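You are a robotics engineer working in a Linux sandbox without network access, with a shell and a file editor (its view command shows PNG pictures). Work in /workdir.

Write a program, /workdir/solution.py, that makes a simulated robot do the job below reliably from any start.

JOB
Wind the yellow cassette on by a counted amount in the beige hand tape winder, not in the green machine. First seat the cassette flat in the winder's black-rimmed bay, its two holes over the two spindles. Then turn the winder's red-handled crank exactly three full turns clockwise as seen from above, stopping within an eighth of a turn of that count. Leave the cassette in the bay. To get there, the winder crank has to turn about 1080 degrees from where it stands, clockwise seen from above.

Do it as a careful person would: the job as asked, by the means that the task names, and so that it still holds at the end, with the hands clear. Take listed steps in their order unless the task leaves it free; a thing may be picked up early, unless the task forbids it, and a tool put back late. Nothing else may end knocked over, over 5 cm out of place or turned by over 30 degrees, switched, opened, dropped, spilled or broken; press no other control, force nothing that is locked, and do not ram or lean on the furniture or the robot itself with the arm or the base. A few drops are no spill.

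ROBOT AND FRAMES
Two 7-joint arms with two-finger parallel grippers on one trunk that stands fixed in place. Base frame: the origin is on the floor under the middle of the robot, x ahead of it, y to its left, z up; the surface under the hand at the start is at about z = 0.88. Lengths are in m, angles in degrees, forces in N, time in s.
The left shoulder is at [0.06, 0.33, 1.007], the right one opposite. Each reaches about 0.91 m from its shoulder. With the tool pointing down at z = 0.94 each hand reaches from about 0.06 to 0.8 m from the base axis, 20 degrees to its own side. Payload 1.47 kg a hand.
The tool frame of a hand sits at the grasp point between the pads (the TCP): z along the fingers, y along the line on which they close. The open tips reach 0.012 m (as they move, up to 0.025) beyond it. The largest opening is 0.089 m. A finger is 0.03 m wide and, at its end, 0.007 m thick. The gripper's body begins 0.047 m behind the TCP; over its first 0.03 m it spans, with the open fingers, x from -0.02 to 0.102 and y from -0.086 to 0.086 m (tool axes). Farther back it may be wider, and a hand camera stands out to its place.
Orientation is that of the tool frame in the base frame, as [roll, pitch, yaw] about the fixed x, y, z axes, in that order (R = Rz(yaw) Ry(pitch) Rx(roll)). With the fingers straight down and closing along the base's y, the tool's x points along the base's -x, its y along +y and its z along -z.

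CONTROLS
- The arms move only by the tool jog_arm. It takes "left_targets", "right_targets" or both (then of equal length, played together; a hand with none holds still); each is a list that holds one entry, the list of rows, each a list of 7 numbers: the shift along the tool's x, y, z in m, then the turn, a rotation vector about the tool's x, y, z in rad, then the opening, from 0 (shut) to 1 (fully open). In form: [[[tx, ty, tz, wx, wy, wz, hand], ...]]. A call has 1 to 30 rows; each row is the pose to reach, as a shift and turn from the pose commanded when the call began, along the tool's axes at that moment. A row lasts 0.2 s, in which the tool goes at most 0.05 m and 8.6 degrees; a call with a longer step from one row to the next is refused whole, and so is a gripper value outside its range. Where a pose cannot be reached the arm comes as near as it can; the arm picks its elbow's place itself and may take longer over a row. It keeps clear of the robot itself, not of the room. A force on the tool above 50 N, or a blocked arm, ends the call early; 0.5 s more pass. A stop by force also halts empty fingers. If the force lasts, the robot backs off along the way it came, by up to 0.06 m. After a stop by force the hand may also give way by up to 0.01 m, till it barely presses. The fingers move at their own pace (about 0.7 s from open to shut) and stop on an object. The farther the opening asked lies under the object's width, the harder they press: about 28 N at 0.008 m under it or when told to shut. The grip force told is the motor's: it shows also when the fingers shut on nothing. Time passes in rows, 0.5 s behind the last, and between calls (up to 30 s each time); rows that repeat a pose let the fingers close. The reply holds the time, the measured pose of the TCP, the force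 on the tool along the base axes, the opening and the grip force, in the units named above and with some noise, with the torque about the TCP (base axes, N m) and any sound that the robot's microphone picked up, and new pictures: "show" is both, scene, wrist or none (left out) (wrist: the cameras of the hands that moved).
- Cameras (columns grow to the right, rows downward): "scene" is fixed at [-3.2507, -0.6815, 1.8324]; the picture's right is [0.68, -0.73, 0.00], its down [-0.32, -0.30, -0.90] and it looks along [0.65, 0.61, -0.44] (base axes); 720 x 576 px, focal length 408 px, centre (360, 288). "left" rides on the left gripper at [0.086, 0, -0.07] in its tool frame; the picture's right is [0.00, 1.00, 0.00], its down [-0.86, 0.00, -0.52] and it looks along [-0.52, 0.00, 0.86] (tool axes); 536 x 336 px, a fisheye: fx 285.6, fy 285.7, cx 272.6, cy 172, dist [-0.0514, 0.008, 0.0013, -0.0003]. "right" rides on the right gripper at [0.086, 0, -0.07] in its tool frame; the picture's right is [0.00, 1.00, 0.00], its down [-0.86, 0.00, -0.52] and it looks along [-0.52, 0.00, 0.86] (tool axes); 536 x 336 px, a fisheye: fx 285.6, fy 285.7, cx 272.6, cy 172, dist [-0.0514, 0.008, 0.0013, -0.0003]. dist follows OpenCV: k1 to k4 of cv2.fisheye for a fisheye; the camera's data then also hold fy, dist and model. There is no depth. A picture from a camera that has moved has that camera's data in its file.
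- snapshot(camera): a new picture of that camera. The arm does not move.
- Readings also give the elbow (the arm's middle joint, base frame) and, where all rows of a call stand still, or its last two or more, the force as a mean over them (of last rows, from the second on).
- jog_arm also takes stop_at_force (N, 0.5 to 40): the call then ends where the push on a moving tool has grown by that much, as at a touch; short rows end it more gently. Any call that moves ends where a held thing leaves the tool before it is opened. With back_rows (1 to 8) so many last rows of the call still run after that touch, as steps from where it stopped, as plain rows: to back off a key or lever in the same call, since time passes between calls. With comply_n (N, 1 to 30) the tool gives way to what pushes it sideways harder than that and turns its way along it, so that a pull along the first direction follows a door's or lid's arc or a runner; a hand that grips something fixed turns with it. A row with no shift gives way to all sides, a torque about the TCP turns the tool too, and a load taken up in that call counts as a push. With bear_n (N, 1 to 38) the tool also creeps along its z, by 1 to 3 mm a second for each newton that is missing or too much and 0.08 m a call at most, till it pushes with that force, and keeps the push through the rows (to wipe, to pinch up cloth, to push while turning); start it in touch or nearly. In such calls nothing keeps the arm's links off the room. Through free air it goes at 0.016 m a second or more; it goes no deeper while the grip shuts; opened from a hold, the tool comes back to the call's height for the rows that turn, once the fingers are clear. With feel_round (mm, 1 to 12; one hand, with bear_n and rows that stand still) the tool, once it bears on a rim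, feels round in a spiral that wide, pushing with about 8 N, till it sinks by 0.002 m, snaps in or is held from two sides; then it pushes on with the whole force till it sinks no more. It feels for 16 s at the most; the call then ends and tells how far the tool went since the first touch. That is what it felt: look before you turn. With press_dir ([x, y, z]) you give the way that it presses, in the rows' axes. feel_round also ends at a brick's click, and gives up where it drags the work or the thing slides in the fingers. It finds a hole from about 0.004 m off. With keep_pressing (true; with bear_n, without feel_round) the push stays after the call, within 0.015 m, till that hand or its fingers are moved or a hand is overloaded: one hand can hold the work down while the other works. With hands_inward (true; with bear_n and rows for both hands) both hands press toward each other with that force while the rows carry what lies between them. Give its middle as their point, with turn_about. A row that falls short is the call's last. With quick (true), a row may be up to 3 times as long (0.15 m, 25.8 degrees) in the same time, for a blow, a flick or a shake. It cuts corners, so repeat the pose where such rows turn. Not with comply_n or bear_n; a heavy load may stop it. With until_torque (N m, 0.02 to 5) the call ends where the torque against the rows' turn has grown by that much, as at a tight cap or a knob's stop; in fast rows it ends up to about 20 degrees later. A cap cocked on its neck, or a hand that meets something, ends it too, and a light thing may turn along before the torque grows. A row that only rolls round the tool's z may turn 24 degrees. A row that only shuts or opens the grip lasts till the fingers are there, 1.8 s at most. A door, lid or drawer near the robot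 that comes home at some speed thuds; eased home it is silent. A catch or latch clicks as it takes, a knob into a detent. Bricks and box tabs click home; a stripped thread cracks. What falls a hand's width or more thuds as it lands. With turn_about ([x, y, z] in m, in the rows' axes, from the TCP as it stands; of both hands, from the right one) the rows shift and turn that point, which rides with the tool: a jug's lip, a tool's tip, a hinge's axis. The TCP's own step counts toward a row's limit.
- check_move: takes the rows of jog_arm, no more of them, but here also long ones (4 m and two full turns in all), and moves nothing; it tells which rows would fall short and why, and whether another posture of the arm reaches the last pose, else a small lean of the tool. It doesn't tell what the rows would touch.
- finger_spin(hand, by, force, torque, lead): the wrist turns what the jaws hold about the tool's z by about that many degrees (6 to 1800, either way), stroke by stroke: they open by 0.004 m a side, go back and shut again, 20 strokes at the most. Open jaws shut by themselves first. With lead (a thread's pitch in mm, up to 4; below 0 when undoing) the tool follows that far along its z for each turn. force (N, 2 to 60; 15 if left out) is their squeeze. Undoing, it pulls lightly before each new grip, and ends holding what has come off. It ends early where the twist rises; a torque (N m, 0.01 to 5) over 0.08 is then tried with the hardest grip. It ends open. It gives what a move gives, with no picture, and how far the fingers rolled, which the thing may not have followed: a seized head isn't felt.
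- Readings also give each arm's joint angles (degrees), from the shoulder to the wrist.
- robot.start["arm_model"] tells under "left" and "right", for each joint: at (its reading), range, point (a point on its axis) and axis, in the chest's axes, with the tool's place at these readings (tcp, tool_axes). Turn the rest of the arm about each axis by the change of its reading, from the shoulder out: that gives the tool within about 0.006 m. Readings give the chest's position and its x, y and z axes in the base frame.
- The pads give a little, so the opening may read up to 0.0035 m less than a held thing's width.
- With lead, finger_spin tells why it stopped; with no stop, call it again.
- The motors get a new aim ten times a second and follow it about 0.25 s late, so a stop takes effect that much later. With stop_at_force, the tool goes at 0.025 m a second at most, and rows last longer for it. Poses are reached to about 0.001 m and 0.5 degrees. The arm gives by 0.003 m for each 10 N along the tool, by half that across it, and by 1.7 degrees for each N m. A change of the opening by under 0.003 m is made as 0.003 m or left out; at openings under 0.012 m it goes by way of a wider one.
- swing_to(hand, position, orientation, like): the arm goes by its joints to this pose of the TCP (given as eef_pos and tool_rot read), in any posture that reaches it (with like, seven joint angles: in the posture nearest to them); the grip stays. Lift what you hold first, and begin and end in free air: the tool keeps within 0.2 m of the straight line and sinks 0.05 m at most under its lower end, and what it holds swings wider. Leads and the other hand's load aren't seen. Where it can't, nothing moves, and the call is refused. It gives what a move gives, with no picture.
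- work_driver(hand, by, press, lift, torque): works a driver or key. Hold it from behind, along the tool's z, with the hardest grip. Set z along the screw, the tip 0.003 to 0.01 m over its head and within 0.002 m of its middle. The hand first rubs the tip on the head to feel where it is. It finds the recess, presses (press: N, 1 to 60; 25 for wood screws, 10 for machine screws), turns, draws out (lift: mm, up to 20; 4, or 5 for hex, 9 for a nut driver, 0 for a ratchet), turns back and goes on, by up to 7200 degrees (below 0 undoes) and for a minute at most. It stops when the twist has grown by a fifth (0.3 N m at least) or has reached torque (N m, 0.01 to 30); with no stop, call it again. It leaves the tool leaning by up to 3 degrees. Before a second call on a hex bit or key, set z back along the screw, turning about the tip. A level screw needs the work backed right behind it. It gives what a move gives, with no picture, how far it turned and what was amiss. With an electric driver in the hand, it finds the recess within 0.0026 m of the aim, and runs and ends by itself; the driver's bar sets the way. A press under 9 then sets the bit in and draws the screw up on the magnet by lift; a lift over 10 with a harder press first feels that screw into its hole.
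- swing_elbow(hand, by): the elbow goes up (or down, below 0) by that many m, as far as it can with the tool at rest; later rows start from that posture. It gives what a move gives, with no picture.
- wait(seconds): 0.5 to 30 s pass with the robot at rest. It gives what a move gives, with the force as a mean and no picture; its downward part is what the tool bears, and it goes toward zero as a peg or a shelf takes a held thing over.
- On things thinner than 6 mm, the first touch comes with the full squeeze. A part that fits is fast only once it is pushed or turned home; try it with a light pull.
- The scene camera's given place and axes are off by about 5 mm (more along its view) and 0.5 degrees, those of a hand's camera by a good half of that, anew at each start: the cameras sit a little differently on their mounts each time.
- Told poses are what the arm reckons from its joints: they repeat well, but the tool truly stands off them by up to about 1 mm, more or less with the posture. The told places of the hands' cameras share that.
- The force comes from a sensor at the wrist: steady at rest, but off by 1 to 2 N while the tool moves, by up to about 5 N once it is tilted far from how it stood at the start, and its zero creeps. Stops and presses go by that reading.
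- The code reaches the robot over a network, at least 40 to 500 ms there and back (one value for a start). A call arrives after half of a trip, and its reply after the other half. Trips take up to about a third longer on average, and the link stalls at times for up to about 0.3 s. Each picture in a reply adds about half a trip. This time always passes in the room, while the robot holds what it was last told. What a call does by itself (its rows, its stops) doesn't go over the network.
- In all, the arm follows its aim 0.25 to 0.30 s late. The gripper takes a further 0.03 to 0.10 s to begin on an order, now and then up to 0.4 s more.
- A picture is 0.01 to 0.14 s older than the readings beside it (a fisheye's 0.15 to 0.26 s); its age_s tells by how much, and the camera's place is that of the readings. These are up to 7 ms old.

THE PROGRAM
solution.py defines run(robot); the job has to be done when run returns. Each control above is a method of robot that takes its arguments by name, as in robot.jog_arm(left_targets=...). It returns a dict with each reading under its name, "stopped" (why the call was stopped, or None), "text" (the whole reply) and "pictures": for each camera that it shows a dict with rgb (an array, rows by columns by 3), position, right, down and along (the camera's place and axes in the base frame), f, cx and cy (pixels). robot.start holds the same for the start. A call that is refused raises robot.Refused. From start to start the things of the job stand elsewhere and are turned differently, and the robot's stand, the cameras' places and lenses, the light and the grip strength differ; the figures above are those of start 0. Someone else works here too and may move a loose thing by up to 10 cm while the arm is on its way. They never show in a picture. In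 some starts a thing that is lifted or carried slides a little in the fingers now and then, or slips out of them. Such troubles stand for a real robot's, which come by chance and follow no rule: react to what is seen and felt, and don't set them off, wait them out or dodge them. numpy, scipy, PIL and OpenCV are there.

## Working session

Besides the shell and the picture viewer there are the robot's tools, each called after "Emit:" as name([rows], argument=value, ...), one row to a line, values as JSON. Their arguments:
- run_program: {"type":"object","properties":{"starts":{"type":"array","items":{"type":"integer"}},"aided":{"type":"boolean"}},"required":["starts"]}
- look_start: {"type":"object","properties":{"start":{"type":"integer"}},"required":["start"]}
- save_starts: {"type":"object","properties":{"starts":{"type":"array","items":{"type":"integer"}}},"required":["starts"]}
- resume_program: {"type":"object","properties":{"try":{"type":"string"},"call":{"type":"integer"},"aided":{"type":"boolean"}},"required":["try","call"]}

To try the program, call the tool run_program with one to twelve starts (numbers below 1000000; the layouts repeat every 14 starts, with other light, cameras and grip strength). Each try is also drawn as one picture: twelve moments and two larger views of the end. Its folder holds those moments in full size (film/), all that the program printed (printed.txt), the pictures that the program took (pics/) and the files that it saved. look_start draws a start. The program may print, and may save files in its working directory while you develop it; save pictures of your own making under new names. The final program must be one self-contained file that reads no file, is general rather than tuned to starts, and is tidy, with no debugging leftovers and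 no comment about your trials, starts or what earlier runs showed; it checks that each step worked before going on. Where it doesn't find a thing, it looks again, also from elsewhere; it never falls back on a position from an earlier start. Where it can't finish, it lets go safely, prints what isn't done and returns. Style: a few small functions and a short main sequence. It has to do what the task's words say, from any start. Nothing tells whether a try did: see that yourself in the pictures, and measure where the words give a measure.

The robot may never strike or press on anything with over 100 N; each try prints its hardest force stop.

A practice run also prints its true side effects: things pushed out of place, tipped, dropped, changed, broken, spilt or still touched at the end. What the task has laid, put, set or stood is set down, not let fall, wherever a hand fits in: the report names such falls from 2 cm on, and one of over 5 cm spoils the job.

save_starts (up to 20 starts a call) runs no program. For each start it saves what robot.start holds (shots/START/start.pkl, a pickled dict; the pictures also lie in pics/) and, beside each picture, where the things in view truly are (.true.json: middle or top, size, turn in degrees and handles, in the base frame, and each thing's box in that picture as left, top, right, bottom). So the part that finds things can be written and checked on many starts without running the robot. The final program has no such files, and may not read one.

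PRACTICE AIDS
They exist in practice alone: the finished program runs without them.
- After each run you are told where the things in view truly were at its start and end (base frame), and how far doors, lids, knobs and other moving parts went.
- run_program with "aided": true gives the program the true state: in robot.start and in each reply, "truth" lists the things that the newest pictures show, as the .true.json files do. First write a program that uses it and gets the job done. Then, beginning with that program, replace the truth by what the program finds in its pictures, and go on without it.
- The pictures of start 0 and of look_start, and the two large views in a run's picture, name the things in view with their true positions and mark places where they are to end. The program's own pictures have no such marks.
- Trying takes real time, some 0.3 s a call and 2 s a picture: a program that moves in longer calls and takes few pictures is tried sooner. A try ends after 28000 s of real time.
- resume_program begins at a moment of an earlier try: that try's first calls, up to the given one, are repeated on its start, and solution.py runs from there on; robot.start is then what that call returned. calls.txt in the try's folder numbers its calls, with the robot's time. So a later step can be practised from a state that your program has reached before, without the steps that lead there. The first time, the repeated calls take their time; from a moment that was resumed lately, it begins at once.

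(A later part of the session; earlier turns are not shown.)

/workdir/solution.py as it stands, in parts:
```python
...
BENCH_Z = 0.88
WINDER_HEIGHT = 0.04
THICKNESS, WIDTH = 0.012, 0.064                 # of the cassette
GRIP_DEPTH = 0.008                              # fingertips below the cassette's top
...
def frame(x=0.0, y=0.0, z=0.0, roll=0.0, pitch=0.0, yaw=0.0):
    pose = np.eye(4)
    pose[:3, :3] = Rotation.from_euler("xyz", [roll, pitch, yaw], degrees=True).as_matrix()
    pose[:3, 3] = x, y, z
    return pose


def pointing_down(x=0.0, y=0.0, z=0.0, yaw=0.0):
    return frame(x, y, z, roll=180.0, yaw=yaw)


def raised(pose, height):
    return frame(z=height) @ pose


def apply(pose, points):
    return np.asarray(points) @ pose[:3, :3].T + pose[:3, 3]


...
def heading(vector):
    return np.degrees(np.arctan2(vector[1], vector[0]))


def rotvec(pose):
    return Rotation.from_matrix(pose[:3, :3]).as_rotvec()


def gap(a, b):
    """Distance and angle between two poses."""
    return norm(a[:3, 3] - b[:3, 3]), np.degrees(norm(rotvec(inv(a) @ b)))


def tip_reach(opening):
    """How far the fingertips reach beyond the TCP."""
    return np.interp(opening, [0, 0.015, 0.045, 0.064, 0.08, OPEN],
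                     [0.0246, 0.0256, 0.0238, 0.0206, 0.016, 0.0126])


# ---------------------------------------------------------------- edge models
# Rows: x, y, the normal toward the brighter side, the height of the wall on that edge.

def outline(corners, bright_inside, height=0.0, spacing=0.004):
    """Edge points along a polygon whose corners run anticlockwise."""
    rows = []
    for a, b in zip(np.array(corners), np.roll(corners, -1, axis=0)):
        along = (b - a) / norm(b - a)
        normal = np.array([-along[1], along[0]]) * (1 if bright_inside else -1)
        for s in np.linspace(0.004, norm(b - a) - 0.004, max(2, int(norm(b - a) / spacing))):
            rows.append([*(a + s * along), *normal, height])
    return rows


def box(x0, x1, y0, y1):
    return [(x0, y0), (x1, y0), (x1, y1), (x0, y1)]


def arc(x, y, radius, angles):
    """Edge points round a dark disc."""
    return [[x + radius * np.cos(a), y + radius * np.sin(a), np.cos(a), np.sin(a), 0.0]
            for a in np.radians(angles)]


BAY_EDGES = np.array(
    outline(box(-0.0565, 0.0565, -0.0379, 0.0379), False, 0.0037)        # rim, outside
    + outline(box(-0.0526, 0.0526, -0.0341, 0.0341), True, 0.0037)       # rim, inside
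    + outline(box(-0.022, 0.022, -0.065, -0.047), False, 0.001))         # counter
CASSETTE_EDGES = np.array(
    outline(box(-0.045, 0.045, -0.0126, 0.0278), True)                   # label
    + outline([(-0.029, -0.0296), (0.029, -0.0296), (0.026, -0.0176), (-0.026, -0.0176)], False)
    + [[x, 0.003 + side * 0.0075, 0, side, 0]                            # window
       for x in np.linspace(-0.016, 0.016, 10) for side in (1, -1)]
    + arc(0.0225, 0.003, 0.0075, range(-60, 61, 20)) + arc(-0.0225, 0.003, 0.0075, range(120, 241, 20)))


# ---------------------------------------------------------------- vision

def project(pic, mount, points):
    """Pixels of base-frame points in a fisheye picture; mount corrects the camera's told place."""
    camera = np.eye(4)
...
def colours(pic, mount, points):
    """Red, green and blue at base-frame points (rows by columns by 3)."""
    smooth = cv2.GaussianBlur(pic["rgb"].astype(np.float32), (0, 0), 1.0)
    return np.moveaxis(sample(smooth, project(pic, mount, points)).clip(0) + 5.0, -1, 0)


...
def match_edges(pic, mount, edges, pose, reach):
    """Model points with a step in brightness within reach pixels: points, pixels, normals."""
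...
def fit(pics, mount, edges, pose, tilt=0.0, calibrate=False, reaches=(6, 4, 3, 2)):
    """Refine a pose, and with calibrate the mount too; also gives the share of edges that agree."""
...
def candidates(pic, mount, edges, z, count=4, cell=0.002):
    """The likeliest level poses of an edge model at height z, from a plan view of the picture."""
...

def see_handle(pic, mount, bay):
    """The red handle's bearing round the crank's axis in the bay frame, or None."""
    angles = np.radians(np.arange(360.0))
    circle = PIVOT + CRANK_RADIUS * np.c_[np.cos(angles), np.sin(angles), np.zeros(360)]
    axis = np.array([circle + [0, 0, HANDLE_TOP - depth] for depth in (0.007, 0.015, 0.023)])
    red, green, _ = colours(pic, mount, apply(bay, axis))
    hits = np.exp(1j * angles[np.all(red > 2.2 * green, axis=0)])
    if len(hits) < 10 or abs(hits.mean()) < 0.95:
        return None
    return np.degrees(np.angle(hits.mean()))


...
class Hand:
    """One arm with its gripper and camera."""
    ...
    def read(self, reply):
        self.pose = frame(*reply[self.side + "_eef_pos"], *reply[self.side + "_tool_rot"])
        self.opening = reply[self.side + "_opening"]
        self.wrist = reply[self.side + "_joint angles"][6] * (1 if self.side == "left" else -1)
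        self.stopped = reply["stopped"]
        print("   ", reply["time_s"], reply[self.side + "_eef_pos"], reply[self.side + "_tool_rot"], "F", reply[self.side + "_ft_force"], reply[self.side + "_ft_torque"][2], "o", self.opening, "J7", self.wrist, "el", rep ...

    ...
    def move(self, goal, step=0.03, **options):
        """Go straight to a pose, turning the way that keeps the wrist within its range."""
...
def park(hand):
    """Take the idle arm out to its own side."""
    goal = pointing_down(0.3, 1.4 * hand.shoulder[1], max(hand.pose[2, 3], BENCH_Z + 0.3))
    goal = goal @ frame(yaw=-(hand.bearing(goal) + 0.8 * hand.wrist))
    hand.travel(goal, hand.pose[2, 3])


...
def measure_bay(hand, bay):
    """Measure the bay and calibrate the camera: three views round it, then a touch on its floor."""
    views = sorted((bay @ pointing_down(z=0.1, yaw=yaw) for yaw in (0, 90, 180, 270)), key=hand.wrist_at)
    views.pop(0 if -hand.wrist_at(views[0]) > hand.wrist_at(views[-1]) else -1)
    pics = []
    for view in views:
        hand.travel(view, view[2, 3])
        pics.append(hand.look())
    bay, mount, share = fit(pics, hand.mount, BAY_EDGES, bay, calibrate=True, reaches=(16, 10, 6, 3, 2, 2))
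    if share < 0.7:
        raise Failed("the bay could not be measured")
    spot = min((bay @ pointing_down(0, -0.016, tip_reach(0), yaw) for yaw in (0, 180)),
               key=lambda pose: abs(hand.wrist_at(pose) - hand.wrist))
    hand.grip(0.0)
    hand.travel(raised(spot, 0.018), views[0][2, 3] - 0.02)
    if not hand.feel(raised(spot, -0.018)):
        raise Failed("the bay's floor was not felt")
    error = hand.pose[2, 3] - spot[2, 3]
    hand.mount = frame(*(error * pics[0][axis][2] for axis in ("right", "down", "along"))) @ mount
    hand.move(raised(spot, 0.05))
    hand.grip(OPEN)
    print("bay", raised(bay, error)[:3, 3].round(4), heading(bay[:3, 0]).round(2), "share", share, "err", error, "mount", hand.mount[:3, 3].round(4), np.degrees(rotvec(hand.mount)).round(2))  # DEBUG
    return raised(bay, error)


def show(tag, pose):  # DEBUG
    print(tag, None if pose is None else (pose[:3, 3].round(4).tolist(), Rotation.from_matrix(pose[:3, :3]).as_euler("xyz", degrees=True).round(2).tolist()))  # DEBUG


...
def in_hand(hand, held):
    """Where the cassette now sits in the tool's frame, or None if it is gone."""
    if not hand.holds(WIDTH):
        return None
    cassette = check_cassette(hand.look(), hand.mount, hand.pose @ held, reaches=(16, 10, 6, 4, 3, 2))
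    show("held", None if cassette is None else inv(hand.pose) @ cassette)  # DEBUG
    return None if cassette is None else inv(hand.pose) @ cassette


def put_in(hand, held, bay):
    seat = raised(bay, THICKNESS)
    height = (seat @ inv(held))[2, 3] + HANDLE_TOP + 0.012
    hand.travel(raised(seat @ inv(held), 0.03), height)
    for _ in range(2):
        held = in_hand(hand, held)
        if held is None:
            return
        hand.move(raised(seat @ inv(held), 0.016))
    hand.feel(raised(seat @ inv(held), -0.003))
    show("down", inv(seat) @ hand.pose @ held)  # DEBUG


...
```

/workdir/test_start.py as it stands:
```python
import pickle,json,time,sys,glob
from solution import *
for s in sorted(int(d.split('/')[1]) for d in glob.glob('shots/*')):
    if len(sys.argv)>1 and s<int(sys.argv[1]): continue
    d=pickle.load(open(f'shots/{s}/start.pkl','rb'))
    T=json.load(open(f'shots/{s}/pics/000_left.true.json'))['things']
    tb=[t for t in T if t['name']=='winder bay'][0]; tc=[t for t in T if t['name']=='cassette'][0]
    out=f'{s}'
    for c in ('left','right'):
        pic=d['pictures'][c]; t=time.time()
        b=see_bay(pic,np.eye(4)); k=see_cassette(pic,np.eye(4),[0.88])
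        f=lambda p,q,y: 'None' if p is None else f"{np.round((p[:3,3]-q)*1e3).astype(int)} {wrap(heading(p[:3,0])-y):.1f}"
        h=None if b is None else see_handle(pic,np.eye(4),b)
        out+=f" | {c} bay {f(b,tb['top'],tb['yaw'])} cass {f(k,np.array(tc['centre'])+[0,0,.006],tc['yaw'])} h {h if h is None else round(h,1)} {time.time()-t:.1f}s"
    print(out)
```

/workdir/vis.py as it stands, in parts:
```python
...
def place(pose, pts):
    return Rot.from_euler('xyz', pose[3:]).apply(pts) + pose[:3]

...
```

```bash
cd /workdir; cat > dbg.py <<'EOF'
import json,glob,re,sys
from solution import *
def load(run,side='left'):
    out=[]
    for f in sorted(glob.glob(f'{run}/pics/*_{side}.json')):
        p={k:(np.array(v) if isinstance(v,list) else v) for k,v in json.load(open(f)).items()}
        p['rgb']=cv2.imread(f[:-4]+'png')[:,:,::-1].copy(); p['name']=f; out.append(p)
    return out
def mount_of(run):
    l=[l for l in open(f'{run}/printed.txt') if l.startswith('bay')][0]
    v=[[float(x) for x in g.replace(',',' ').split()] for g in re.findall(r'\[([^\]]*)\]',l.split('mount')[1])]
    return frame(*v[0],*v[1])
def overlay(pic,m,edges,pose,reach,k=2,crop=True):
    im=cv2.resize(pic['rgb'],None,fx=k,fy=k,interpolation=cv2.INTER_CUBIC)
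    uv=project(pic,m,apply(pose,np.c_[edges[:,:2],np.zeros(len(edges))]))
    for p in uv: cv2.circle(im,tuple(np.rint((p+.5)*k-.5).astype(int)),1,(0,255,255),-1)
    for p in match_edges(pic,m,edges,pose,reach)[1]: cv2.circle(im,tuple(np.rint((p+.5)*k-.5).astype(int)),1,(255,0,0),-1)
    if crop:
        c=(uv.mean(0)*k).astype(int); im=cv2.getRectSubPix(im,(500,420),tuple(map(float,c)))
    return im
EOF
python3 - <<'EOF'
from dbg import *
run='runs/005_start0'; P=load(run); m=mount_of(run)
true=frame(0.2282,0.0712,0.892,yaw=-58.2)
ims=[]
for i,k,reach in ((4,4,4),(7,2,10)):
    pic=P[i]; ims.append(overlay(pic,m,CASSETTE_EDGES,true,reach,k))
    for reaches in ((10,6,4,3,2),(4,3,2),(2,2)):
        p,_,sh=fit([pic],m,CASSETTE_EDGES,true,tilt=5,reaches=reaches); show(f'{i} {reaches} {sh:.2f}',p)
    print([ (c[:3,3].round(3),heading(c[:3,0]).round()) for c in candidates(pic,m,CASSETTE_EDGES,0.892)])
cv2.imwrite('tmp/a.png',np.hstack(ims)[:,:,::-1])
EOF
```

```text
4 (10, 6, 4, 3, 2) 0.56 ([0.2249, 0.071, 0.8971], [-40.1, -6.18, -58.27])
4 (4, 3, 2) 0.69 ([0.2288, 0.0714, 0.9138], [3.34, 17.91, -58.57])
4 (2, 2) 0.89 ([0.2278, 0.0715, 0.8933], [1.68, 0.47, -57.94])
[(array([ 0.3  , -0.196,  0.892]), np.float64(90.0)), (array([0.228, 0.072, 0.892]), np.float64(-60.0)), (array([0.434, 0.162, 0.892]), np.float64(-90.0)), (array([ 0.212, -0.348,  0.892]), np.float64(-55.0))]
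7 (10, 6, 4, 3, 2) 0.74 ([0.2309, 0.0672, 0.8946], [-5.59, 6.91, -58.11])
7 (4, 3, 2) 0.97 ([0.2285, 0.0707, 0.8925], [-0.03, -0.39, -58.12])
7 (2, 2) 0.97 ([0.2285, 0.0707, 0.8926], [-0.04, -0.4, -58.13])
[(array([0.228, 0.072, 0.892]), np.float64(-60.0)), (array([ 0.518, -0.046,  0.892]), np.float64(-45.0)), (array([ 0.582, -0.104,  0.892]), np.float64(-40.0)), (array([0.602, 0.136, 0.892]), np.float64(15.0))]
```

View /workdir/tmp/a.png

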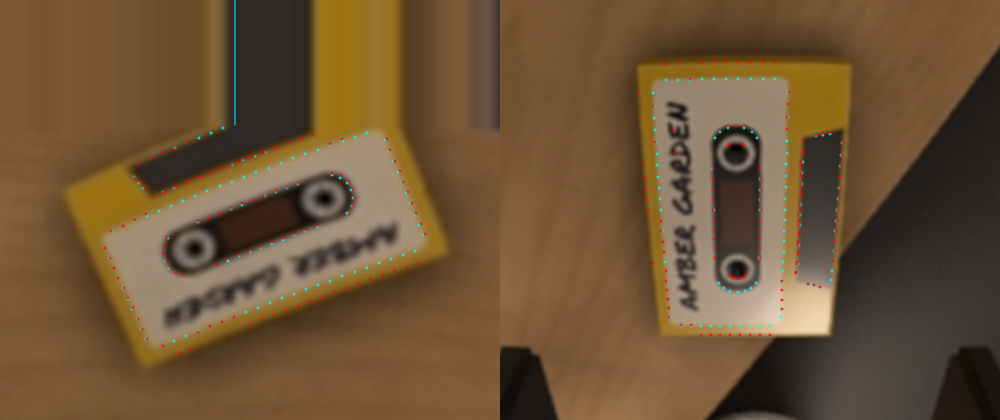

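```bash
cd /workdir; python3 - <<'EOF'
t=open('solution.py').read()
a=t.index('# ---------------------------------------------------------------- edge models'); b=t.index('def see_handle')
new='''# ---------------------------------------------------------------- edge models
# Rows: x, y, the normal toward the brighter side, the height of the wall on that edge,
# and the colour channel in which the edge stands out.

RED, GREEN, BLUE = range(3)


def outline(corners, bright_inside, height=0.0, channel=GREEN):
    """Edge points along a polygon whose corners run anticlockwise."""
    rows = []
    for a, b in zip(np.array(corners), np.roll(corners, -1, axis=0)):
        along = (b - a) / norm(b - a)
        normal = np.array([-along[1], along[0]]) * (1 if bright_inside else -1)
        for s in np.linspace(0.004, norm(b - a) - 0.004, max(2, int(norm(b - a) / 0.004))):
            rows.append([*(a + s * along), *normal, height, channel])
    return rows


def box(x0, x1, y0, y1):
    return [(x0, y0), (x1, y0), (x1, y1), (x0, y1)]


def slot(half_length, y, radius):
    """Edge points round a dark slot with round ends."""
    normals = [(np.cos(a), np.sin(a)) for a in np.radians(np.arange(10, 360, 20))]
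    spine = [(np.sign(nx) * half_length, nx, ny) for nx, ny in normals]
    spine += [(x, 0, ny) for x in np.linspace(-0.8, 0.8, 10) * half_length for ny in (1, -1)]
    return [[x + radius * nx, y + radius * ny, nx, ny, 0.0, GREEN] for x, nx, ny in spine]


BAY_EDGES = np.array(
    outline(box(-0.0565, 0.0565, -0.0379, 0.0379), False, height=0.0037)        # rim, outside
    + outline(box(-0.0526, 0.0526, -0.0341, 0.0341), True, height=0.0037)       # rim, inside
    + outline(box(-0.022, 0.022, -0.065, -0.047), False, height=0.001))         # counter
CASSETTE_EDGES = np.array(
    outline(box(-0.045, 0.045, -0.0126, 0.0278), True, channel=BLUE)            # label
    + outline([(-0.029, -0.0296), (0.029, -0.0296), (0.026, -0.0176), (-0.026, -0.0176)], False)
    + slot(0.0225, 0.003, 0.0075))                                              # window


# ---------------------------------------------------------------- vision

def project(pic, mount, points):
    """Pixels of base-frame points in a fisheye picture; mount corrects the camera's told place."""
    camera = np.eye(4)
    camera[:3] = np.column_stack([pic["right"], pic["down"], pic["along"], pic["position"]])
    d = apply(inv(camera @ mount), points)
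    r = np.hypot(d[..., 0], d[..., 1]) + 1e-12
    theta = np.arctan2(r, d[..., 2])
    scale = theta * np.polyval([*pic["dist"][::-1], 1.0], theta ** 2) / r
    return d[..., :2] * scale[..., None] * [pic["f"], pic["fy"]] + [pic["cx"], pic["cy"]]


def sample(pic, pixels):
    """Smoothed red, green and blue at a grid of pixels."""
    smooth = cv2.GaussianBlur(pic["rgb"].astype(np.float32), (0, 0), 0.7)
    values = cv2.remap(smooth, pixels.astype(np.float32), None, cv2.INTER_CUBIC,
                       borderMode=cv2.BORDER_REPLICATE)
    return np.moveaxis(values.clip(0) + 5.0, -1, 0)


def match_edges(pic, mount, edges, pose, reach):
    """Model points with their edge in the picture within reach: points, pixels, normals."""
    index = np.arange(len(edges))
    points, normals = (np.c_[edges[:, k:k + 2], 0 * index] for k in (0, 2))
    wall_seen = np.sum((apply(inv(pose), pic["position"]) - points) * normals, axis=1) > 0
    points[:, 2] = np.where(wall_seen, 0.0, edges[:, 4])
    pixels, out, side = (project(pic, mount, apply(pose, points + 1e-4 * step))
                         for step in (0, normals, np.cross(normals, [0, 0, 1])))
    across = (side - pixels)[:, ::-1] * [1, -1]
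    across *= np.sign(np.sum(across * (out - pixels), axis=1, keepdims=True))
    across /= norm(across, axis=1, keepdims=True) + 1e-12
    steps = np.arange(-reach - 1, reach + 1.1, 0.5)
    profile = sample(pic, pixels[:, None] + steps[:, None] * across[:, None])[edges[:, 5].astype(int), index]
    slope = (profile[:, 2:] - profile[:, :-2]) / profile.max(axis=1, keepdims=True)
    peak = (slope[:, 1:-1] > np.maximum(slope[:, :-2], slope[:, 2:])) & (slope[:, 1:-1] > 0.03)
    best = 1 + (peak * np.sqrt(slope[:, 1:-1].clip(0)) / (1 + (steps[2:-2] / reach) ** 2)).argmax(axis=1)
    a, b, c = (slope[index, best + k] for k in (-1, 0, 1))
    shift = steps[best + 1] + 0.25 * (a - c) / np.minimum(a - 2 * b + c, -1e-6)
    good = peak.any(axis=1) & np.all((pixels > 3) & (pixels < np.array(pic["rgb"].shape[1::-1]) - 4), axis=1)
    return points[good], (pixels + shift[:, None] * across)[good], across[good]


def fit(pics, mount, edges, pose, reach, tilt=0.0, calibrate=False):
    """Refine a pose that is right within reach; with calibrate, the camera's mount too.

    Gives the pose, the mount and the share of the edge points that agree with them.
    """
    spread = np.array([0.01, 0.01, 0.01, tilt, tilt, 10.0]
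                      + [calibrate * s for s in (0.004, 0.004, 0.008, 0.3, 0.3, 0.3)])
    pixels_wide = reach * pics[0]["f"] / norm(pose[:3, 3] - pics[0]["position"])

    def state(x):
        return pose @ frame(*(x * spread)[:6]), mount @ frame(*(x * spread)[6:])

    def errors(x):
        p, m = state(x)
        return np.concatenate([np.sum((project(pic, m, apply(p, points)) - pixels) * across, axis=1)
                               for pic, (points, pixels, across) in zip(pics, matches)])

    def cost(x):
        e = errors(x) / (width / 5)
        return np.r_[np.sign(e) * np.sqrt(np.log1p(e * e)), x]

    x = np.zeros(12)
    for width in np.rint(np.geomspace(max(pixels_wide, 3), 2, 6)):
        matches = [match_edges(pic, state(x)[1], edges, state(x)[0], width) for pic in pics]
        x = least_squares(cost, x, max_nfev=6).x
    return *state(x), np.sum(np.abs(errors(x)) < 1.0) / (len(edges) * len(pics))


def candidates(pic, mount, edges, z, count=4, cell=0.002):
    """The likeliest level poses of an edge model at height z, from a plan view of the picture."""
    x, y = np.meshgrid(np.arange(0.05, 0.85, cell), np.arange(-0.5, 0.7, cell))
    grid = np.dstack([x, y, np.full_like(x, z)])
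    plan = np.log(sample(pic, project(pic, mount, grid)) + 15.0)
    half = int(norm(edges[:, :2], axis=1).max() / cell) + 3
    yaws, scores = np.arange(0, 360, 5), []
    for yaw in yaws:
        kernels = np.zeros((3, 2 * half + 1, 2 * half + 1), np.float32)
        for sign in (1, -1):
            spots = (edges[:, :2] + sign * cell * edges[:, 2:4]) @ frame(yaw=yaw)[:2, :2].T
            column, row = np.rint(spots / cell + half).astype(int).T
            np.add.at(kernels, (edges[:, 5].astype(int), row, column), sign)
        scores.append(sum(cv2.filter2D(p, -1, k) for p, k in zip(plan, kernels) if k.any()))
    best, best_yaw = np.max(scores, axis=0), yaws[np.argmax(scores, axis=0)]
    for _ in range(count):
        at = np.unravel_index(best.argmax(), best.shape)
        yield frame(*grid[at], yaw=best_yaw[at])
        best[np.hypot(x - x[at], y - y[at]) < 0.04] = -np.inf


def see_bay(pic, mount):
    """The bay's pose in a picture, or None."""
    for guess in candidates(pic, mount, BAY_EDGES, BENCH_Z + WINDER_HEIGHT + 0.002):
        pose, _, share = fit([pic], mount, BAY_EDGES, guess, 0.005)
        if share > 0.75:
            return pose
    return None


def check_cassette(pic, mount, guess):
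    """The pose of the yellow cassette if it lies near the guess, or None."""
    for reach, tilt in ((0.004, 1.0), (0.008, 5.0)):
        pose, _, share = fit([pic], mount, CASSETTE_EDGES, guess, reach, tilt)
        if share > 0.8:
            spots = [[(x, y, 0) for x in (-0.042, -0.035, 0.035, 0.042)] for y in (-0.022, -0.005)]
            red, green, blue = sample(pic, project(pic, mount, apply(pose, spots)))
            shell_blue, shell_red = (np.min(c[0] / green[0]) / np.median(c[1] / green[1]) for c in (blue, red))
            return pose if shell_blue < 0.65 and shell_red < 1.5 else None
    return None


def see_cassette(pic, mount, levels):
    """The yellow cassette's pose anywhere in a picture, lying on one of these levels, or None."""
    for level in levels:
        for guess in candidates(pic, mount, CASSETTE_EDGES, level + THICKNESS):
            pose = check_cassette(pic, mount, guess)
            if pose is not None:
                return pose
    return None


'''
t=t[:a]+new+t[b:]
t=t.replace('red, green, _ = colours(pic, mount, apply(bay, axis))','red, green, _ = sample(pic, project(pic, mount, apply(bay, axis)))')
t=t.replace("fit(pics, hand.mount, BAY_EDGES, bay, calibrate=True, reaches=(16, 10, 6, 3, 2, 2))","fit(pics, hand.mount, BAY_EDGES, bay, 0.012, calibrate=True)")
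t=t.replace("hand.pose @ held, reaches=(16, 10, 6, 4, 3, 2))","hand.pose @ held)")
open('solution.py','w').write(t)
EOF
python3 test_start.py | cut -c1-200; python3 - <<'EOF'
from dbg import *
import time
run='runs/005_start0'; P=load(run); m=mount_of(run)
true=frame(0.2285,0.0707,0.8925,yaw=-58.1)
rng=np.random.default_rng(0)
for i in (4,7):
    pic=P[i]
    for sd,sa in ((0.002,2),(0.004,4),(0.006,8)):
        ok=bad=0; t=time.time()
        for k in range(20):
            g=true@frame(*rng.normal(0,sd,3),*rng.normal(0,sa,3))
            p=check_cassette(pic,m,g)
            if p is not None:
                d,a=gap(p,true); good=d<0.003 and a<3; ok+=good; bad+=not good
        print(i,sd,sa,ok,bad,(time.time()-t)/20)
b=see_bay(P[0],np.eye(4)); b,mm,sh=fit(P[1:4],np.eye(4),BAY_EDGES,b,0.012,calibrate=True); show('bay',b); show('m',mm); print(sh)
EOF
```

```text
0 | left bay [-6  0  6] 0.1 cass None h -2.0 2.7s | right bay [-3  5 -1] -0.1 cass None h 2.0 2.6s
1 | left bay [-3  1  0] -0.3 cass None h -1.5 2.6s | right bay [-2 -1 -4] -0.1 cass None h 2.5 2.6s
2 | left bay [ 1 -2 -4] -0.1 cass [ 0 -2 -4] -0.1 h -1.5 2.5s | right bay [-3 -1  5] 0.1 cass [-5 -3  7] 0.3 h -0.0 2.6s
3 | left bay [-3 -1 -1] -0.0 cass [-4 -1  2] -0.3 h -2.5 2.5s | right bay [ 1 -1 -2] -0.1 cass [ 1 -1 -1] -0.7 h -0.0 2.4s
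4 | left bay [-1 -2 -4] -0.4 cass [ 0 -2 -3] -0.5 h -0.5 2.4s | right bay [ 1 -1  1] 0.1 cass [ 0 -2  1] -0.1 h -1.5 2.4s
5 | left bay [ 2 -4 -7] -0.6 cass [ 2 -2 -7] -0.2 h -2.0 2.4s | right bay [-1  0  1] -0.2 cass [-1 -1  2] 0.4 h -1.0 2.4s
6 | left bay [ 2  0 -3] 0.1 cass [ 1  0 -2] -0.3 h -2.5 2.4s | right bay [-4  0  5] 0.5 cass [-5 -4  6] 0.1 h 0.5 2.4s
7 | left bay [-7 -4  3] -0.1 cass [-8 -3  5] -0.5 h -13.9 2.4s | right bay [-3 -1 -2] 0.2 cass [-4 -2 -1] -0.0 h 1.5 2.4s
8 | left bay [-2  0 -1] -0.1 cass [-4  1  0] -0.2 h -3.0 2.4s | right bay [ 1 -1 -2] 0.1 cass [-1 -3  0] -0.3 h 0.5 2.4s
9 | left bay [ 2 -1 -3] -0.2 cass [ 1  0 -3] -0.1 h -20.5 2.4s | right bay [ 0 -2 -1] 0.3 cass [-1 -4  1] 0.4 h 0.5 2.4s
10 | left bay [-3  0  2] 0.2 cass [-3  0  1] 0.6 h -2.0 2.4s | right bay [ 0  2 -2] 0.1 cass None h 0.5 2.6s
11 | left bay [-1 -3  6] 0.1 cass None h -2.0 2.4s | right bay [-2 -2 -2] -0.1 cass None h 1.5 2.5s
12 | left bay [0 2 1] 0.4 cass [-2  0  2] 0.1 h -2.0 2.3s | right bay [-3  2  5] -0.1 cass [-2  1  4] -0.3 h -1.5 2.3s
13 | left bay [ 1 -3 -2] 0.0 cass [ 2 -2 -2] -0.1 h -2.0 2.2s | right bay [ 0 -1 -3] -0.1 cass None h 1.5 2.5s
4 0.002 2 17 3 0.05992393493652344
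4 0.004 4 4 15 0.0684310793876648
4 0.006 8 3 12 0.08897933959960938
7 0.002 2 20 0 0.05743858814239502
7 0.004 4 18 1 0.07633445262908936
7 0.006 8 12 2 0.10162004232406616
bay ([0.4805, 0.1604, 0.923], [0.0, 0.0, -90.06])
m ([-0.0003, 0.0033, 0.0056], [-0.01, 0.16, 0.12])
0.9871794871794872
```

```bash
cd /workdir; python3 - <<'EOF'
t=open('solution.py').read()
t=t.replace('''        pose, _, share = fit([pic], mount, CASSETTE_EDGES, guess, reach, tilt)
        if share > 0.8:''','''        rough = fit([pic], mount, CASSETTE_EDGES, guess, reach, tilt)[0]
        pose, _, share = fit([pic], mount, CASSETTE_EDGES, rough, 0.002, tilt=3.0)
        if share > 0.8:''')
open('solution.py','w').write(t)
EOF
cat > last.sh <<'EOF'
#!/bin/bash
# compact print of a run: last.sh RUNDIR [grep -v pattern]
sed -e 's/  \[\]$//' -e 's/stopped in row [0-9]* (left hand): //' -e 's/the force on the tool changed by as much as was asked.*/TOUCH/' -e 's/, /,/g' $1/printed.txt | cut -c1-170
EOF
chmod +x last.sh
```

```text
(no output)
```

Emit:
run_program(starts=[0])

```text
start 0: the program ran to its end; ended at 70 s after 31 calls; force stops 0; side effects: none; picture: runs/006_start0/film.png
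truly, at the start (base frame, m): cassette middle [0.228, 0.071, 0.886], turned -58.0 degrees; winder bay top [0.48, 0.16, 0.92], turned -90.0 degrees; drive duplicator middle [-2.909, 0.585, 0.891], turned -144.0 degrees; winder crank middle [0.475, 0.005, 0.945], turned to 0.0 degrees (shut 0.0, open 360.0); polisher lid middle [0.457, -0.29, 0.94], turned to -0.0 degrees (shut 0.0, open 100.0); polisher drive hub middle [0.47, -0.29, 0.927], turned to 0.0 degrees (shut 0.0, open 360.0); cassette middle [0.3, -0.199, 0.886], turned 90.0 degrees; polisher crank middle [0.47, -0.464, 0.95], turned to 0.0 degrees (shut 0.0, open 360.0)
truly, at the end (base frame, m): cassette middle [0.231, 0.072, 0.886], turned -59.0 degrees; winder bay top [0.48, 0.16, 0.92], turned -90.0 degrees; drive duplicator middle [-2.909, 0.585, 0.891], turned -144.0 degrees; polisher crank middle [0.47, -0.464, 0.95], turned to 0.0 degrees (shut 0.0, open 360.0); polisher lid middle [0.457, -0.29, 0.94], turned to -0.0 degrees (shut 0.0, open 100.0); cassette middle [0.3, -0.199, 0.886], turned 90.0 degrees; polisher drive hub middle [0.47, -0.29, 0.927], turned to 0.0 degrees (shut 0.0, open 360.0)
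truly, parts that move: winder crank turns from 0 (shut) to 360 (open) degrees: 0 at the start, 0 to 0 on the way, 0 at the end; polisher lid turns from 0 (shut) to 100 (open) degrees: -0 at the start, -0 to -0 on the way, -0 at the end; polisher drive hub turns from 0 (shut) to 360 (open) degrees: 0 at the start, 0 to 0 on the way, 0 at the end; polisher crank turns from 0 (shut) to 360 (open) degrees: 0 at the start, 0 to 0 on the way, 0 at the end; winder spindle turns from 0 (shut) to 360 (open) degrees: 0 at the start, 0 to 0 on the way, 0 at the end
 el 1.3031  []
    28.7 [0.4648, 0.1615, 0.9446] [-180.0, 0.0, 90.0] F [0.0, -0.1, 0.1] 0.0 o 0.0 J7 112.5 el 1.3031 stopped in row 5 (left hand): the force on the tool changed by as much as was asked; the c []
    30.2 [0.4639, 0.1602, 0.9988] [-180.0, 0.1, 90.0] F [0.0, 0.0, -0.1] 0.01 o 0.0 J7 112.6 el 1.3041  []
    32.3 [0.4639, 0.1603, 0.9985] [-180.0, 0.1, 90.0] F [0.0, 0.1, -0.1] 0.01 o 0.0889 J7 112.6 el 1.3042  []
bay [0.4805 0.1605 0.92  ] -90.04 share 0.9823717948717948 err -0.004323429393708889 mount [-0.0001  0.0016  0.0082] [-0.06  0.11  0.09]
    34.0 [0.4645, 0.1596, 1.0808] [-180.0, 0.1, 90.0] F [-0.1, -0.2, -0.5] 0.01 o 0.0889 J7 112.6 el 1.304  []
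    38.9 [0.371, 0.1257, 1.1365] [-179.7, 0.2, -58.7] F [-0.1, -0.1, -0.1] 0.01 o 0.0889 J7 -23.3 el 1.3008  []
    43.0 [0.2996, 0.0998, 1.1808] [180.0, -0.1, -169.9] F [-0.1, -0.1, 0.1] 0.0 o 0.0889 J7 -120.1 el 1.2949  []
found ([0.2279, 0.0716, 0.893], [1.58, -0.29, -58.08])
    47.0 [0.2995, 0.0998, 1.1807] [180.0, -0.1, -169.8] F [0.0, -0.1, 0.2] 0.0 o 0.078 J7 -120.0 el 1.2949  []
    51.2 [0.2275, 0.0713, 1.0104] [-178.6, -0.3, -58.0] F [0.1, 0.4, 0.2] 0.01 o 0.078 J7 -7.8 el 1.2761  []
    52.5 [0.2271, 0.0716, 0.9957] [-178.6, -0.3, -58.1] F [0.0, 0.3, 0.0] 0.01 o 0.078 J7 -7.9 el 1.2771  []
close ([0.2284, 0.0706, 0.8927], [0.32, -0.42, -58.2])
    54.9 [0.2287, 0.0705, 0.9303] [-179.6, -0.3, -58.5] F [-0.1, 0.3, 0.5] 0.0 o 0.078 J7 -8.9 el 1.2841  []
close ([0.2286, 0.0709, 0.8922], [-0.35, -0.13, -58.09])
    56.8 [0.2285, 0.0711, 0.9245] [179.9, -0.4, -58.0] F [-0.2, 0.0, 0.3] 0.01 o 0.078 J7 -8.9 el 1.2841  []
    61.7 [0.2291, 0.0708, 0.9052] [179.8, 0.0, -58.0] F [0.1, 0.3, 0.3] 0.0 o 0.078 J7 -8.9 el 1.2888  []
    62.8 [0.2276, 0.071, 0.9042] [179.3, -0.1, -58.0] F [-0.1, 0.0, 0.4] 0.01 o 0.078 J7 -9.3 el 1.2882  []
    64.7 [0.2277, 0.071, 0.9043] [179.3, -0.1, -58.0] F [-0.2, 0.2, 0.4] 0.01 o 0.0637 J7 -9.2 el 1.2882  []
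    66.4 [0.2281, 0.0708, 1.0091] [179.3, -0.1, -57.9] F [0.0, -0.5, 0.3] 0.0 o 0.0528 J7 -9.2 el 1.277 stopped in row 5 (left hand): the held thing left the tool; the commanded pose is now the  []
Not done: the arm was stopped on its way: stopped in row 5 (left hand): the held thing left the tool; the commanded pose is now the measured one
    68.1 [0.2281, 0.0708, 1.0091] [179.3, -0.1, -57.9] F [-0.3, -0.1, 0.1] 0.0 o 0.0889 J7 -9.2 el 1.2782  []
    70.0 [0.228, 0.0713, 1.1092] [179.3, -0.1, -57.9] F [-0.2, -0.1, 0.3] 0.0 o 0.0889 J7 -8.7 el 1.2809  []
```

```bash
cd /workdir; d=$(ls -d runs/* | tail -1); echo $d; ./last.sh $d | sed -n '14,62p'
```

```text
runs/006_start0
bay [0.4805 0.1605 0.92  ] -90.04 share 0.9823717948717948 err -0.004323429393708889 mount [-0.0001  0.0016  0.0082] [-0.06  0.11  0.09]
    34.0 [0.4645,0.1596,1.0808] [-180.0,0.1,90.0] F [-0.1,-0.2,-0.5] 0.01 o 0.0889 J7 112.6 el 1.304
    38.9 [0.371,0.1257,1.1365] [-179.7,0.2,-58.7] F [-0.1,-0.1,-0.1] 0.01 o 0.0889 J7 -23.3 el 1.3008
    43.0 [0.2996,0.0998,1.1808] [180.0,-0.1,-169.9] F [-0.1,-0.1,0.1] 0.0 o 0.0889 J7 -120.1 el 1.2949
found ([0.2279,0.0716,0.893],[1.58,-0.29,-58.08])
    47.0 [0.2995,0.0998,1.1807] [180.0,-0.1,-169.8] F [0.0,-0.1,0.2] 0.0 o 0.078 J7 -120.0 el 1.2949
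    51.2 [0.2275,0.0713,1.0104] [-178.6,-0.3,-58.0] F [0.1,0.4,0.2] 0.01 o 0.078 J7 -7.8 el 1.2761
    52.5 [0.2271,0.0716,0.9957] [-178.6,-0.3,-58.1] F [0.0,0.3,0.0] 0.01 o 0.078 J7 -7.9 el 1.2771
close ([0.2284,0.0706,0.8927],[0.32,-0.42,-58.2])
    54.9 [0.2287,0.0705,0.9303] [-179.6,-0.3,-58.5] F [-0.1,0.3,0.5] 0.0 o 0.078 J7 -8.9 el 1.2841
close ([0.2286,0.0709,0.8922],[-0.35,-0.13,-58.09])
    56.8 [0.2285,0.0711,0.9245] [179.9,-0.4,-58.0] F [-0.2,0.0,0.3] 0.01 o 0.078 J7 -8.9 el 1.2841
    61.7 [0.2291,0.0708,0.9052] [179.8,0.0,-58.0] F [0.1,0.3,0.3] 0.0 o 0.078 J7 -8.9 el 1.2888
    62.8 [0.2276,0.071,0.9042] [179.3,-0.1,-58.0] F [-0.1,0.0,0.4] 0.01 o 0.078 J7 -9.3 el 1.2882
    64.7 [0.2277,0.071,0.9043] [179.3,-0.1,-58.0] F [-0.2,0.2,0.4] 0.01 o 0.0637 J7 -9.2 el 1.2882
    66.4 [0.2281,0.0708,1.0091] [179.3,-0.1,-57.9] F [0.0,-0.5,0.3] 0.0 o 0.0528 J7 -9.2 el 1.277 the held thing left the tool; the commanded pose is now the
Not done: the arm was stopped on its way: the held thing left the tool; the commanded pose is now the measured one
    68.1 [0.2281,0.0708,1.0091] [179.3,-0.1,-57.9] F [-0.3,-0.1,0.1] 0.0 o 0.0889 J7 -9.2 el 1.2782
    70.0 [0.228,0.0713,1.1092] [179.3,-0.1,-57.9] F [-0.2,-0.1,0.3] 0.0 o 0.0889 J7 -8.7 el 1.2809
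```

```bash
cd /workdir; tail -9 runs/006_start0/calls.txt; cp solution.py main.py; cat >> solution.py <<'EOF'


def run(robot):
    hand = Hand(robot, "left")
    hand.mount = frame(-0.0001, 0.0016, 0.0082, -0.06, 0.11, 0.09)
    hand.asked = 0.055
    held = inv(pointing_down(z=tip_reach(WIDTH) - GRIP_DEPTH, yaw=0))
    print(robot.start["text"])
    for dz, step in ((0, .01), (0.005, 0.005), (0.01, 0.005), (0.02, 0.01), (0.03, 0.01), (0.03, 0.01), (0.03, 0.01)):
        hand.move(raised(hand.pose, dz), step=step)
        r = robot.wait(seconds=0.5); print(r["left_grasp_force"], r["left_ft_force"], r["left_opening"])
        in_hand(hand, held)
EOF
```

```text
23 54.9 s jog_arm
24 55.2 s snapshot
25 56.8 s jog_arm
26 61.7 s jog_arm
27 62.8 s jog_arm
28 64.7 s jog_arm
29 66.4 s jog_arm
30 68.1 s jog_arm
31 70.0 s jog_arm
```

Emit:
resume_program(try="runs/006_start0", call=28)

```text
start 0: the program ran to its end; ended at 89 s after 18 calls; force stops 0; side effects: none; picture: runs/007_start0/film.png
truly, at the start (base frame, m): cassette middle [0.228, 0.071, 0.886], turned -58.0 degrees; winder bay top [0.48, 0.16, 0.92], turned -90.0 degrees; drive duplicator middle [-2.909, 0.585, 0.891], turned -144.0 degrees; winder crank middle [0.475, 0.005, 0.945], turned to 0.0 degrees (shut 0.0, open 360.0); polisher lid middle [0.457, -0.29, 0.94], turned to -0.0 degrees (shut 0.0, open 100.0); polisher drive hub middle [0.47, -0.29, 0.927], turned to 0.0 degrees (shut 0.0, open 360.0); cassette middle [0.3, -0.199, 0.886], turned 90.0 degrees; polisher crank middle [0.47, -0.464, 0.95], turned to 0.0 degrees (shut 0.0, open 360.0)
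truly, at the end (base frame, m): cassette middle [0.228, 0.072, 0.886], turned -57.0 degrees; winder bay top [0.48, 0.16, 0.92], turned -90.0 degrees; drive duplicator middle [-2.909, 0.585, 0.891], turned -144.0 degrees; polisher crank middle [0.47, -0.464, 0.95], turned to 0.0 degrees (shut 0.0, open 360.0); cassette middle [0.3, -0.199, 0.886], turned 90.0 degrees; polisher lid middle [0.457, -0.29, 0.94], turned to -0.0 degrees (shut 0.0, open 100.0); polisher drive hub middle [0.47, -0.29, 0.927], turned to 0.0 degrees (shut 0.0, open 360.0)
truly, parts that move: winder crank turns from 0 (shut) to 360 (open) degrees: 0 at the start, 0 to 0 on the way, 0 at the end; polisher lid turns from 0 (shut) to 100 (open) degrees: -0 at the start, -0 to -0 on the way, -0 at the end; polisher drive hub turns from 0 (shut) to 360 (open) degrees: 0 at the start, 0 to 0 on the way, 0 at the end; polisher crank turns from 0 (shut) to 360 (open) degrees: 0 at the start, 0 to 0 on the way, 0 at the end
    64.7 [0.2276, 0.071, 0.9044] [179.3, -0.1, -58.0] F [-0.2, 0.2, 0.4] 0.01 o 0.0637 J7 -9.2 el 1.288  []
time_s: 64.7
left_eef_pos: [0.2276, 0.071, 0.9044]
left_tool_rot: [179.3, -0.1, -58.0]
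left_ft_force: [-0.2, 0.2, 0.4]
left_mean force: [-0.06, 0.11, 0.53]
left_ft_torque: [-0.04, -0.05, 0.01]
left_opening: 0.0637
left_grasp_force: 27.8
left_joint angles: [41.0, -28.7, 15.3, 153.8, 9.9, 54.4, -9.2]
left_elbow: [-0.0219, 0.3831, 1.288]
right_eef_pos: [0.2994, -0.4618, 1.2051]
right_tool_rot: [179.9, 0.2, 82.8]
right_ft_force: [-0.2, -0.2, 0.0]
right_mean force: [-0.05, -0.08, 0.01]
right_ft_torque: [0.02, -0.04, 0.0]
right_opening: 0.0889
right_grasp_force: 0.0
right_joint angles: [28.5, -41.3, -28.4, 104.8, -19.9, 111.6, -84.0]
right_elbow: [-0.068, -0.4281, 1.2579]
left joints allow a turn about the tool's z of: [230.0, -230.0]
chest position: [-0.0001, 0.0, 1.007]
chest axes: [[1.0, 0.0, 0.0], [0.0, 1.0, 0.0], [0.0, 0.0, 1.0]]
    66.0 [0.2276, 0.071, 0.9044] [179.3, -0.1, -58.0] F [-0.1, -0.1, 0.4] 0.0 o 0.0637 J7 -9.2 el 1.288  []
27.2 [-0.1, 0.1, 0.6] 0.0637
held ([0.0009, -0.0002, 0.0124], [-179.61, -0.11, -0.05])
    69.6 [0.2283, 0.0705, 0.9094] [179.3, -0.1, -58.0] F [-0.2, -0.3, -0.1] -0.01 o 0.0637 J7 -9.2 el 1.2881  []
27.4 [-0.2, -0.3, -0.2] 0.0637
held ([0.0007, -0.0002, 0.0124], [-179.63, -0.11, -0.05])
    73.3 [0.228, 0.0707, 0.9197] [179.3, -0.1, -58.0] F [-0.2, -0.1, -0.3] 0.01 o 0.0637 J7 -9.3 el 1.2861  []
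27.5 [-0.2, -0.1, -0.1] 0.0637
held ([0.0006, -0.0003, 0.0128], [-179.59, -0.14, -0.05])
    77.0 [0.228, 0.0708, 0.9398] [179.3, -0.1, -58.0] F [-0.2, 0.1, 0.1] 0.0 o 0.0637 J7 -9.3 el 1.2831  []
27.2 [-0.2, 0.2, 0.0] 0.0637
held ([0.0005, -0.0003, 0.0126], [-179.65, -0.08, -0.07])
    80.7 [0.228, 0.071, 0.9698] [179.3, -0.3, -57.9] F [-0.3, -0.2, 0.3] -0.01 o 0.0549 J7 -9.3 el 1.279 stopped in row 5 (left hand): the held thing left the tool; the commanded pose is now the  []
0.0 [-0.2, -0.2, 0.3] 0.0549
    83.9 [0.2276, 0.0713, 1.0001] [179.3, -0.3, -58.0] F [-0.1, -0.3, 0.1] 0.0 o 0.0549 J7 -9.2 el 1.2772  []
0.1 [0.1, -0.1, -0.1] 0.0549
    87.1 [0.2277, 0.071, 1.0303] [179.3, -0.3, -58.0] F [0.0, 0.1, 0.0] 0.0 o 0.0549 J7 -9.2 el 1.2769  []
0.1 [0.1, 0.1, 0.1] 0.0549
```

```bash
cd /workdir; cp main.py solution.py; cat >> solution.py <<'EOF'


def run(robot):
    hand = Hand(robot, "left")
    park(Hand(robot, "right"))
    import builtins
    say = builtins.print
    builtins.print = lambda *a: None
    hand.move(pointing_down(0.48, 0.16, 1.02, -90))
    cmd = hand.pose.copy()
    def go(tag, d, n=1, still=1, **kw):
        nonlocal cmd
        goal = frame(*d) @ cmd
        rows = [np.r_[cmd[:3, :3].T @ np.array(d) * min(k, n) / n, 0, 0, 0, 1].tolist() for k in range(1, n + 1 + still)]
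        hand.read(robot.jog_arm(left_targets=[rows], **kw)); cmd = goal
        say(tag, ((hand.pose[:3, 3] - cmd[:3, 3]) * 1e3).round(1), np.degrees(rotvec(hand.pose @ inv(cmd))).round(1))
    for k in range(4): go("x+", (0.0005, 0, 0))
    for k in range(4): go("x-", (-0.0005, 0, 0))
    for k in range(3): go("y+", (0, 0.0005, 0))
    for k in range(5): go("z-", (0, 0, -0.004), 4, 0, stop_at_force=3)
    go("z+", (0, 0, 0.02), 1, 1)
    go("z- 20", (0, 0, -0.02), 20, 1, stop_at_force=3)
    go("z+", (0, 0, 0.02), 1, 4)
    go("z- 20", (0, 0, -0.02), 8, 1, stop_at_force=3)
    go("still", (0, 0, 0), 1, 4)
    go("far", (0.05, 0.05, 0.05), 3, 1)
    go("back", (-0.05, -0.05, -0.05), 3, 1)
EOF
```

```text
(no output)
```

Emit:
run_program(starts=[0], aided=true)

```text
start 0: the program ran to its end; ended at 46 s after 25 calls; force stops 0; side effects: none; picture: runs/008_start0/film.png
truly, at the start (base frame, m): cassette middle [0.228, 0.071, 0.886], turned -58.0 degrees; winder bay top [0.48, 0.16, 0.92], turned -90.0 degrees; drive duplicator middle [-2.909, 0.585, 0.891], turned -144.0 degrees; winder crank middle [0.475, 0.005, 0.945], turned to 0.0 degrees (shut 0.0, open 360.0); polisher lid middle [0.457, -0.29, 0.94], turned to -0.0 degrees (shut 0.0, open 100.0); polisher drive hub middle [0.47, -0.29, 0.927], turned to 0.0 degrees (shut 0.0, open 360.0); cassette middle [0.3, -0.199, 0.886], turned 90.0 degrees; polisher crank middle [0.47, -0.464, 0.95], turned to 0.0 degrees (shut 0.0, open 360.0)
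truly, at the end (base frame, m): cassette middle [0.228, 0.071, 0.886], turned -58.0 degrees; winder bay top [0.48, 0.16, 0.92], turned -90.0 degrees; drive duplicator middle [-2.909, 0.585, 0.891], turned -144.0 degrees; winder crank middle [0.475, 0.005, 0.945], turned to 0.0 degrees (shut 0.0, open 360.0); polisher crank middle [0.47, -0.464, 0.95], turned to 0.0 degrees (shut 0.0, open 360.0); badge blank middle [0.48, 0.47, 0.882], turned -90.0 degrees; badge blank middle [0.39, 0.47, 0.882], turned -90.0 degrees; polisher lid middle [0.457, -0.29, 0.94], turned to -0.0 degrees (shut 0.0, open 100.0); polisher drive hub middle [0.47, -0.29, 0.927], turned to 0.0 degrees (shut 0.0, open 360.0); badge blank middle [0.3, 0.47, 0.882], turned -90.0 degrees; cassette middle [0.3, -0.199, 0.886], turned 90.0 degrees
truly, parts that move: winder crank turns from 0 (shut) to 360 (open) degrees: 0 at the start, 0 to 0 on the way, 0 at the end; polisher lid turns from 0 (shut) to 100 (open) degrees: -0 at the start, -0 to -0 on the way, -0 at the end; polisher drive hub turns from 0 (shut) to 360 (open) degrees: 0 at the start, 0 to 0 on the way, 0 at the end; polisher crank turns from 0 (shut) to 360 (open) degrees: 0 at the start, 0 to 0 on the way, 0 at the end; badge press ram slides from 0 (shut) to 78 (open) mm: -0 at the start, -0 to -0 on the way, -0 at the end
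    0.0 [0.3593, 0.1551, 1.2075] [180.0, 0.0, -180.0] F [0.0, 0.0, 0.0] 0.0 o 0.0889 J7 -145.3 el 1.2999  []
    0.0 [0.3553, -0.1647, 1.2055] [-180.0, 0.0, -179.9] F [0.0, 0.0, 0.0] 0.0 o 0.0889 J7 139.7 el 1.295  []
    3.6 [0.2992, -0.462, 1.2058] [-179.8, 0.0, 82.7] F [0.2, -0.1, 0.0] -0.01 o 0.0889 J7 84.1 el 1.2582  []
x+ [ 0.9 -0.2  0.3] [ 0.  0. -0.]
x+ [ 0.4 -0.2  0.3] [ 0.   0.  -0.1]
x+ [-0.1 -0.2  0.3] [ 0.   0.  -0.1]
x+ [ 1.  -0.2  0.2] [ 0.   0.  -0.1]
x- [ 1.4 -0.2  0.2] [ 0.   0.  -0.1]
x- [ 0.4 -0.2  0.4] [ 0.   0.  -0.1]
x- [ 1.  -0.1  0.4] [ 0.   0.  -0.1]
x- [ 1.5 -0.1  0.4] [ 0.   0.  -0.1]
y+ [0.8 0.  0.2] [ 0.   0.  -0.1]
y+ [ 0.8 -0.5  0.2] [ 0.   0.  -0.1]
y+ [ 0.8 -1.   0.2] [ 0.   0.  -0.1]
z- [ 0.3 -0.3  1. ] [ 0.  0. -0.]
z- [ 0.6 -0.7  0.6] [ 0.   0.  -0.1]
z- [ 0.7 -0.3  0.5] [ 0.   0.  -0.1]
z- [ 0.5 -0.8  0.6] [ 0.   0.  -0.1]
z- [ 0.9 -0.5  0.4] [ 0.   0.  -0.1]
z+ [0.4 0.1 0.6] [ 0.  0. -0.]
z- 20 [1.1 0.1 0.5] [ 0.   0.  -0.1]
z+ [ 0.9 -0.2  0.6] [-0.1 -0.2 -0.1]
z- 20 [ 0.5 -0.7  0.8] [-0.1 -0.2 -0.1]
still [ 0.6 -0.8  1. ] [-0.1 -0.2 -0.1]
far [ 0.5 -0.5  1. ] [-0.1 -0.2 -0.1]
back [ 0.1 -0.6  0.3] [-0.1 -0.2 -0.1]
```

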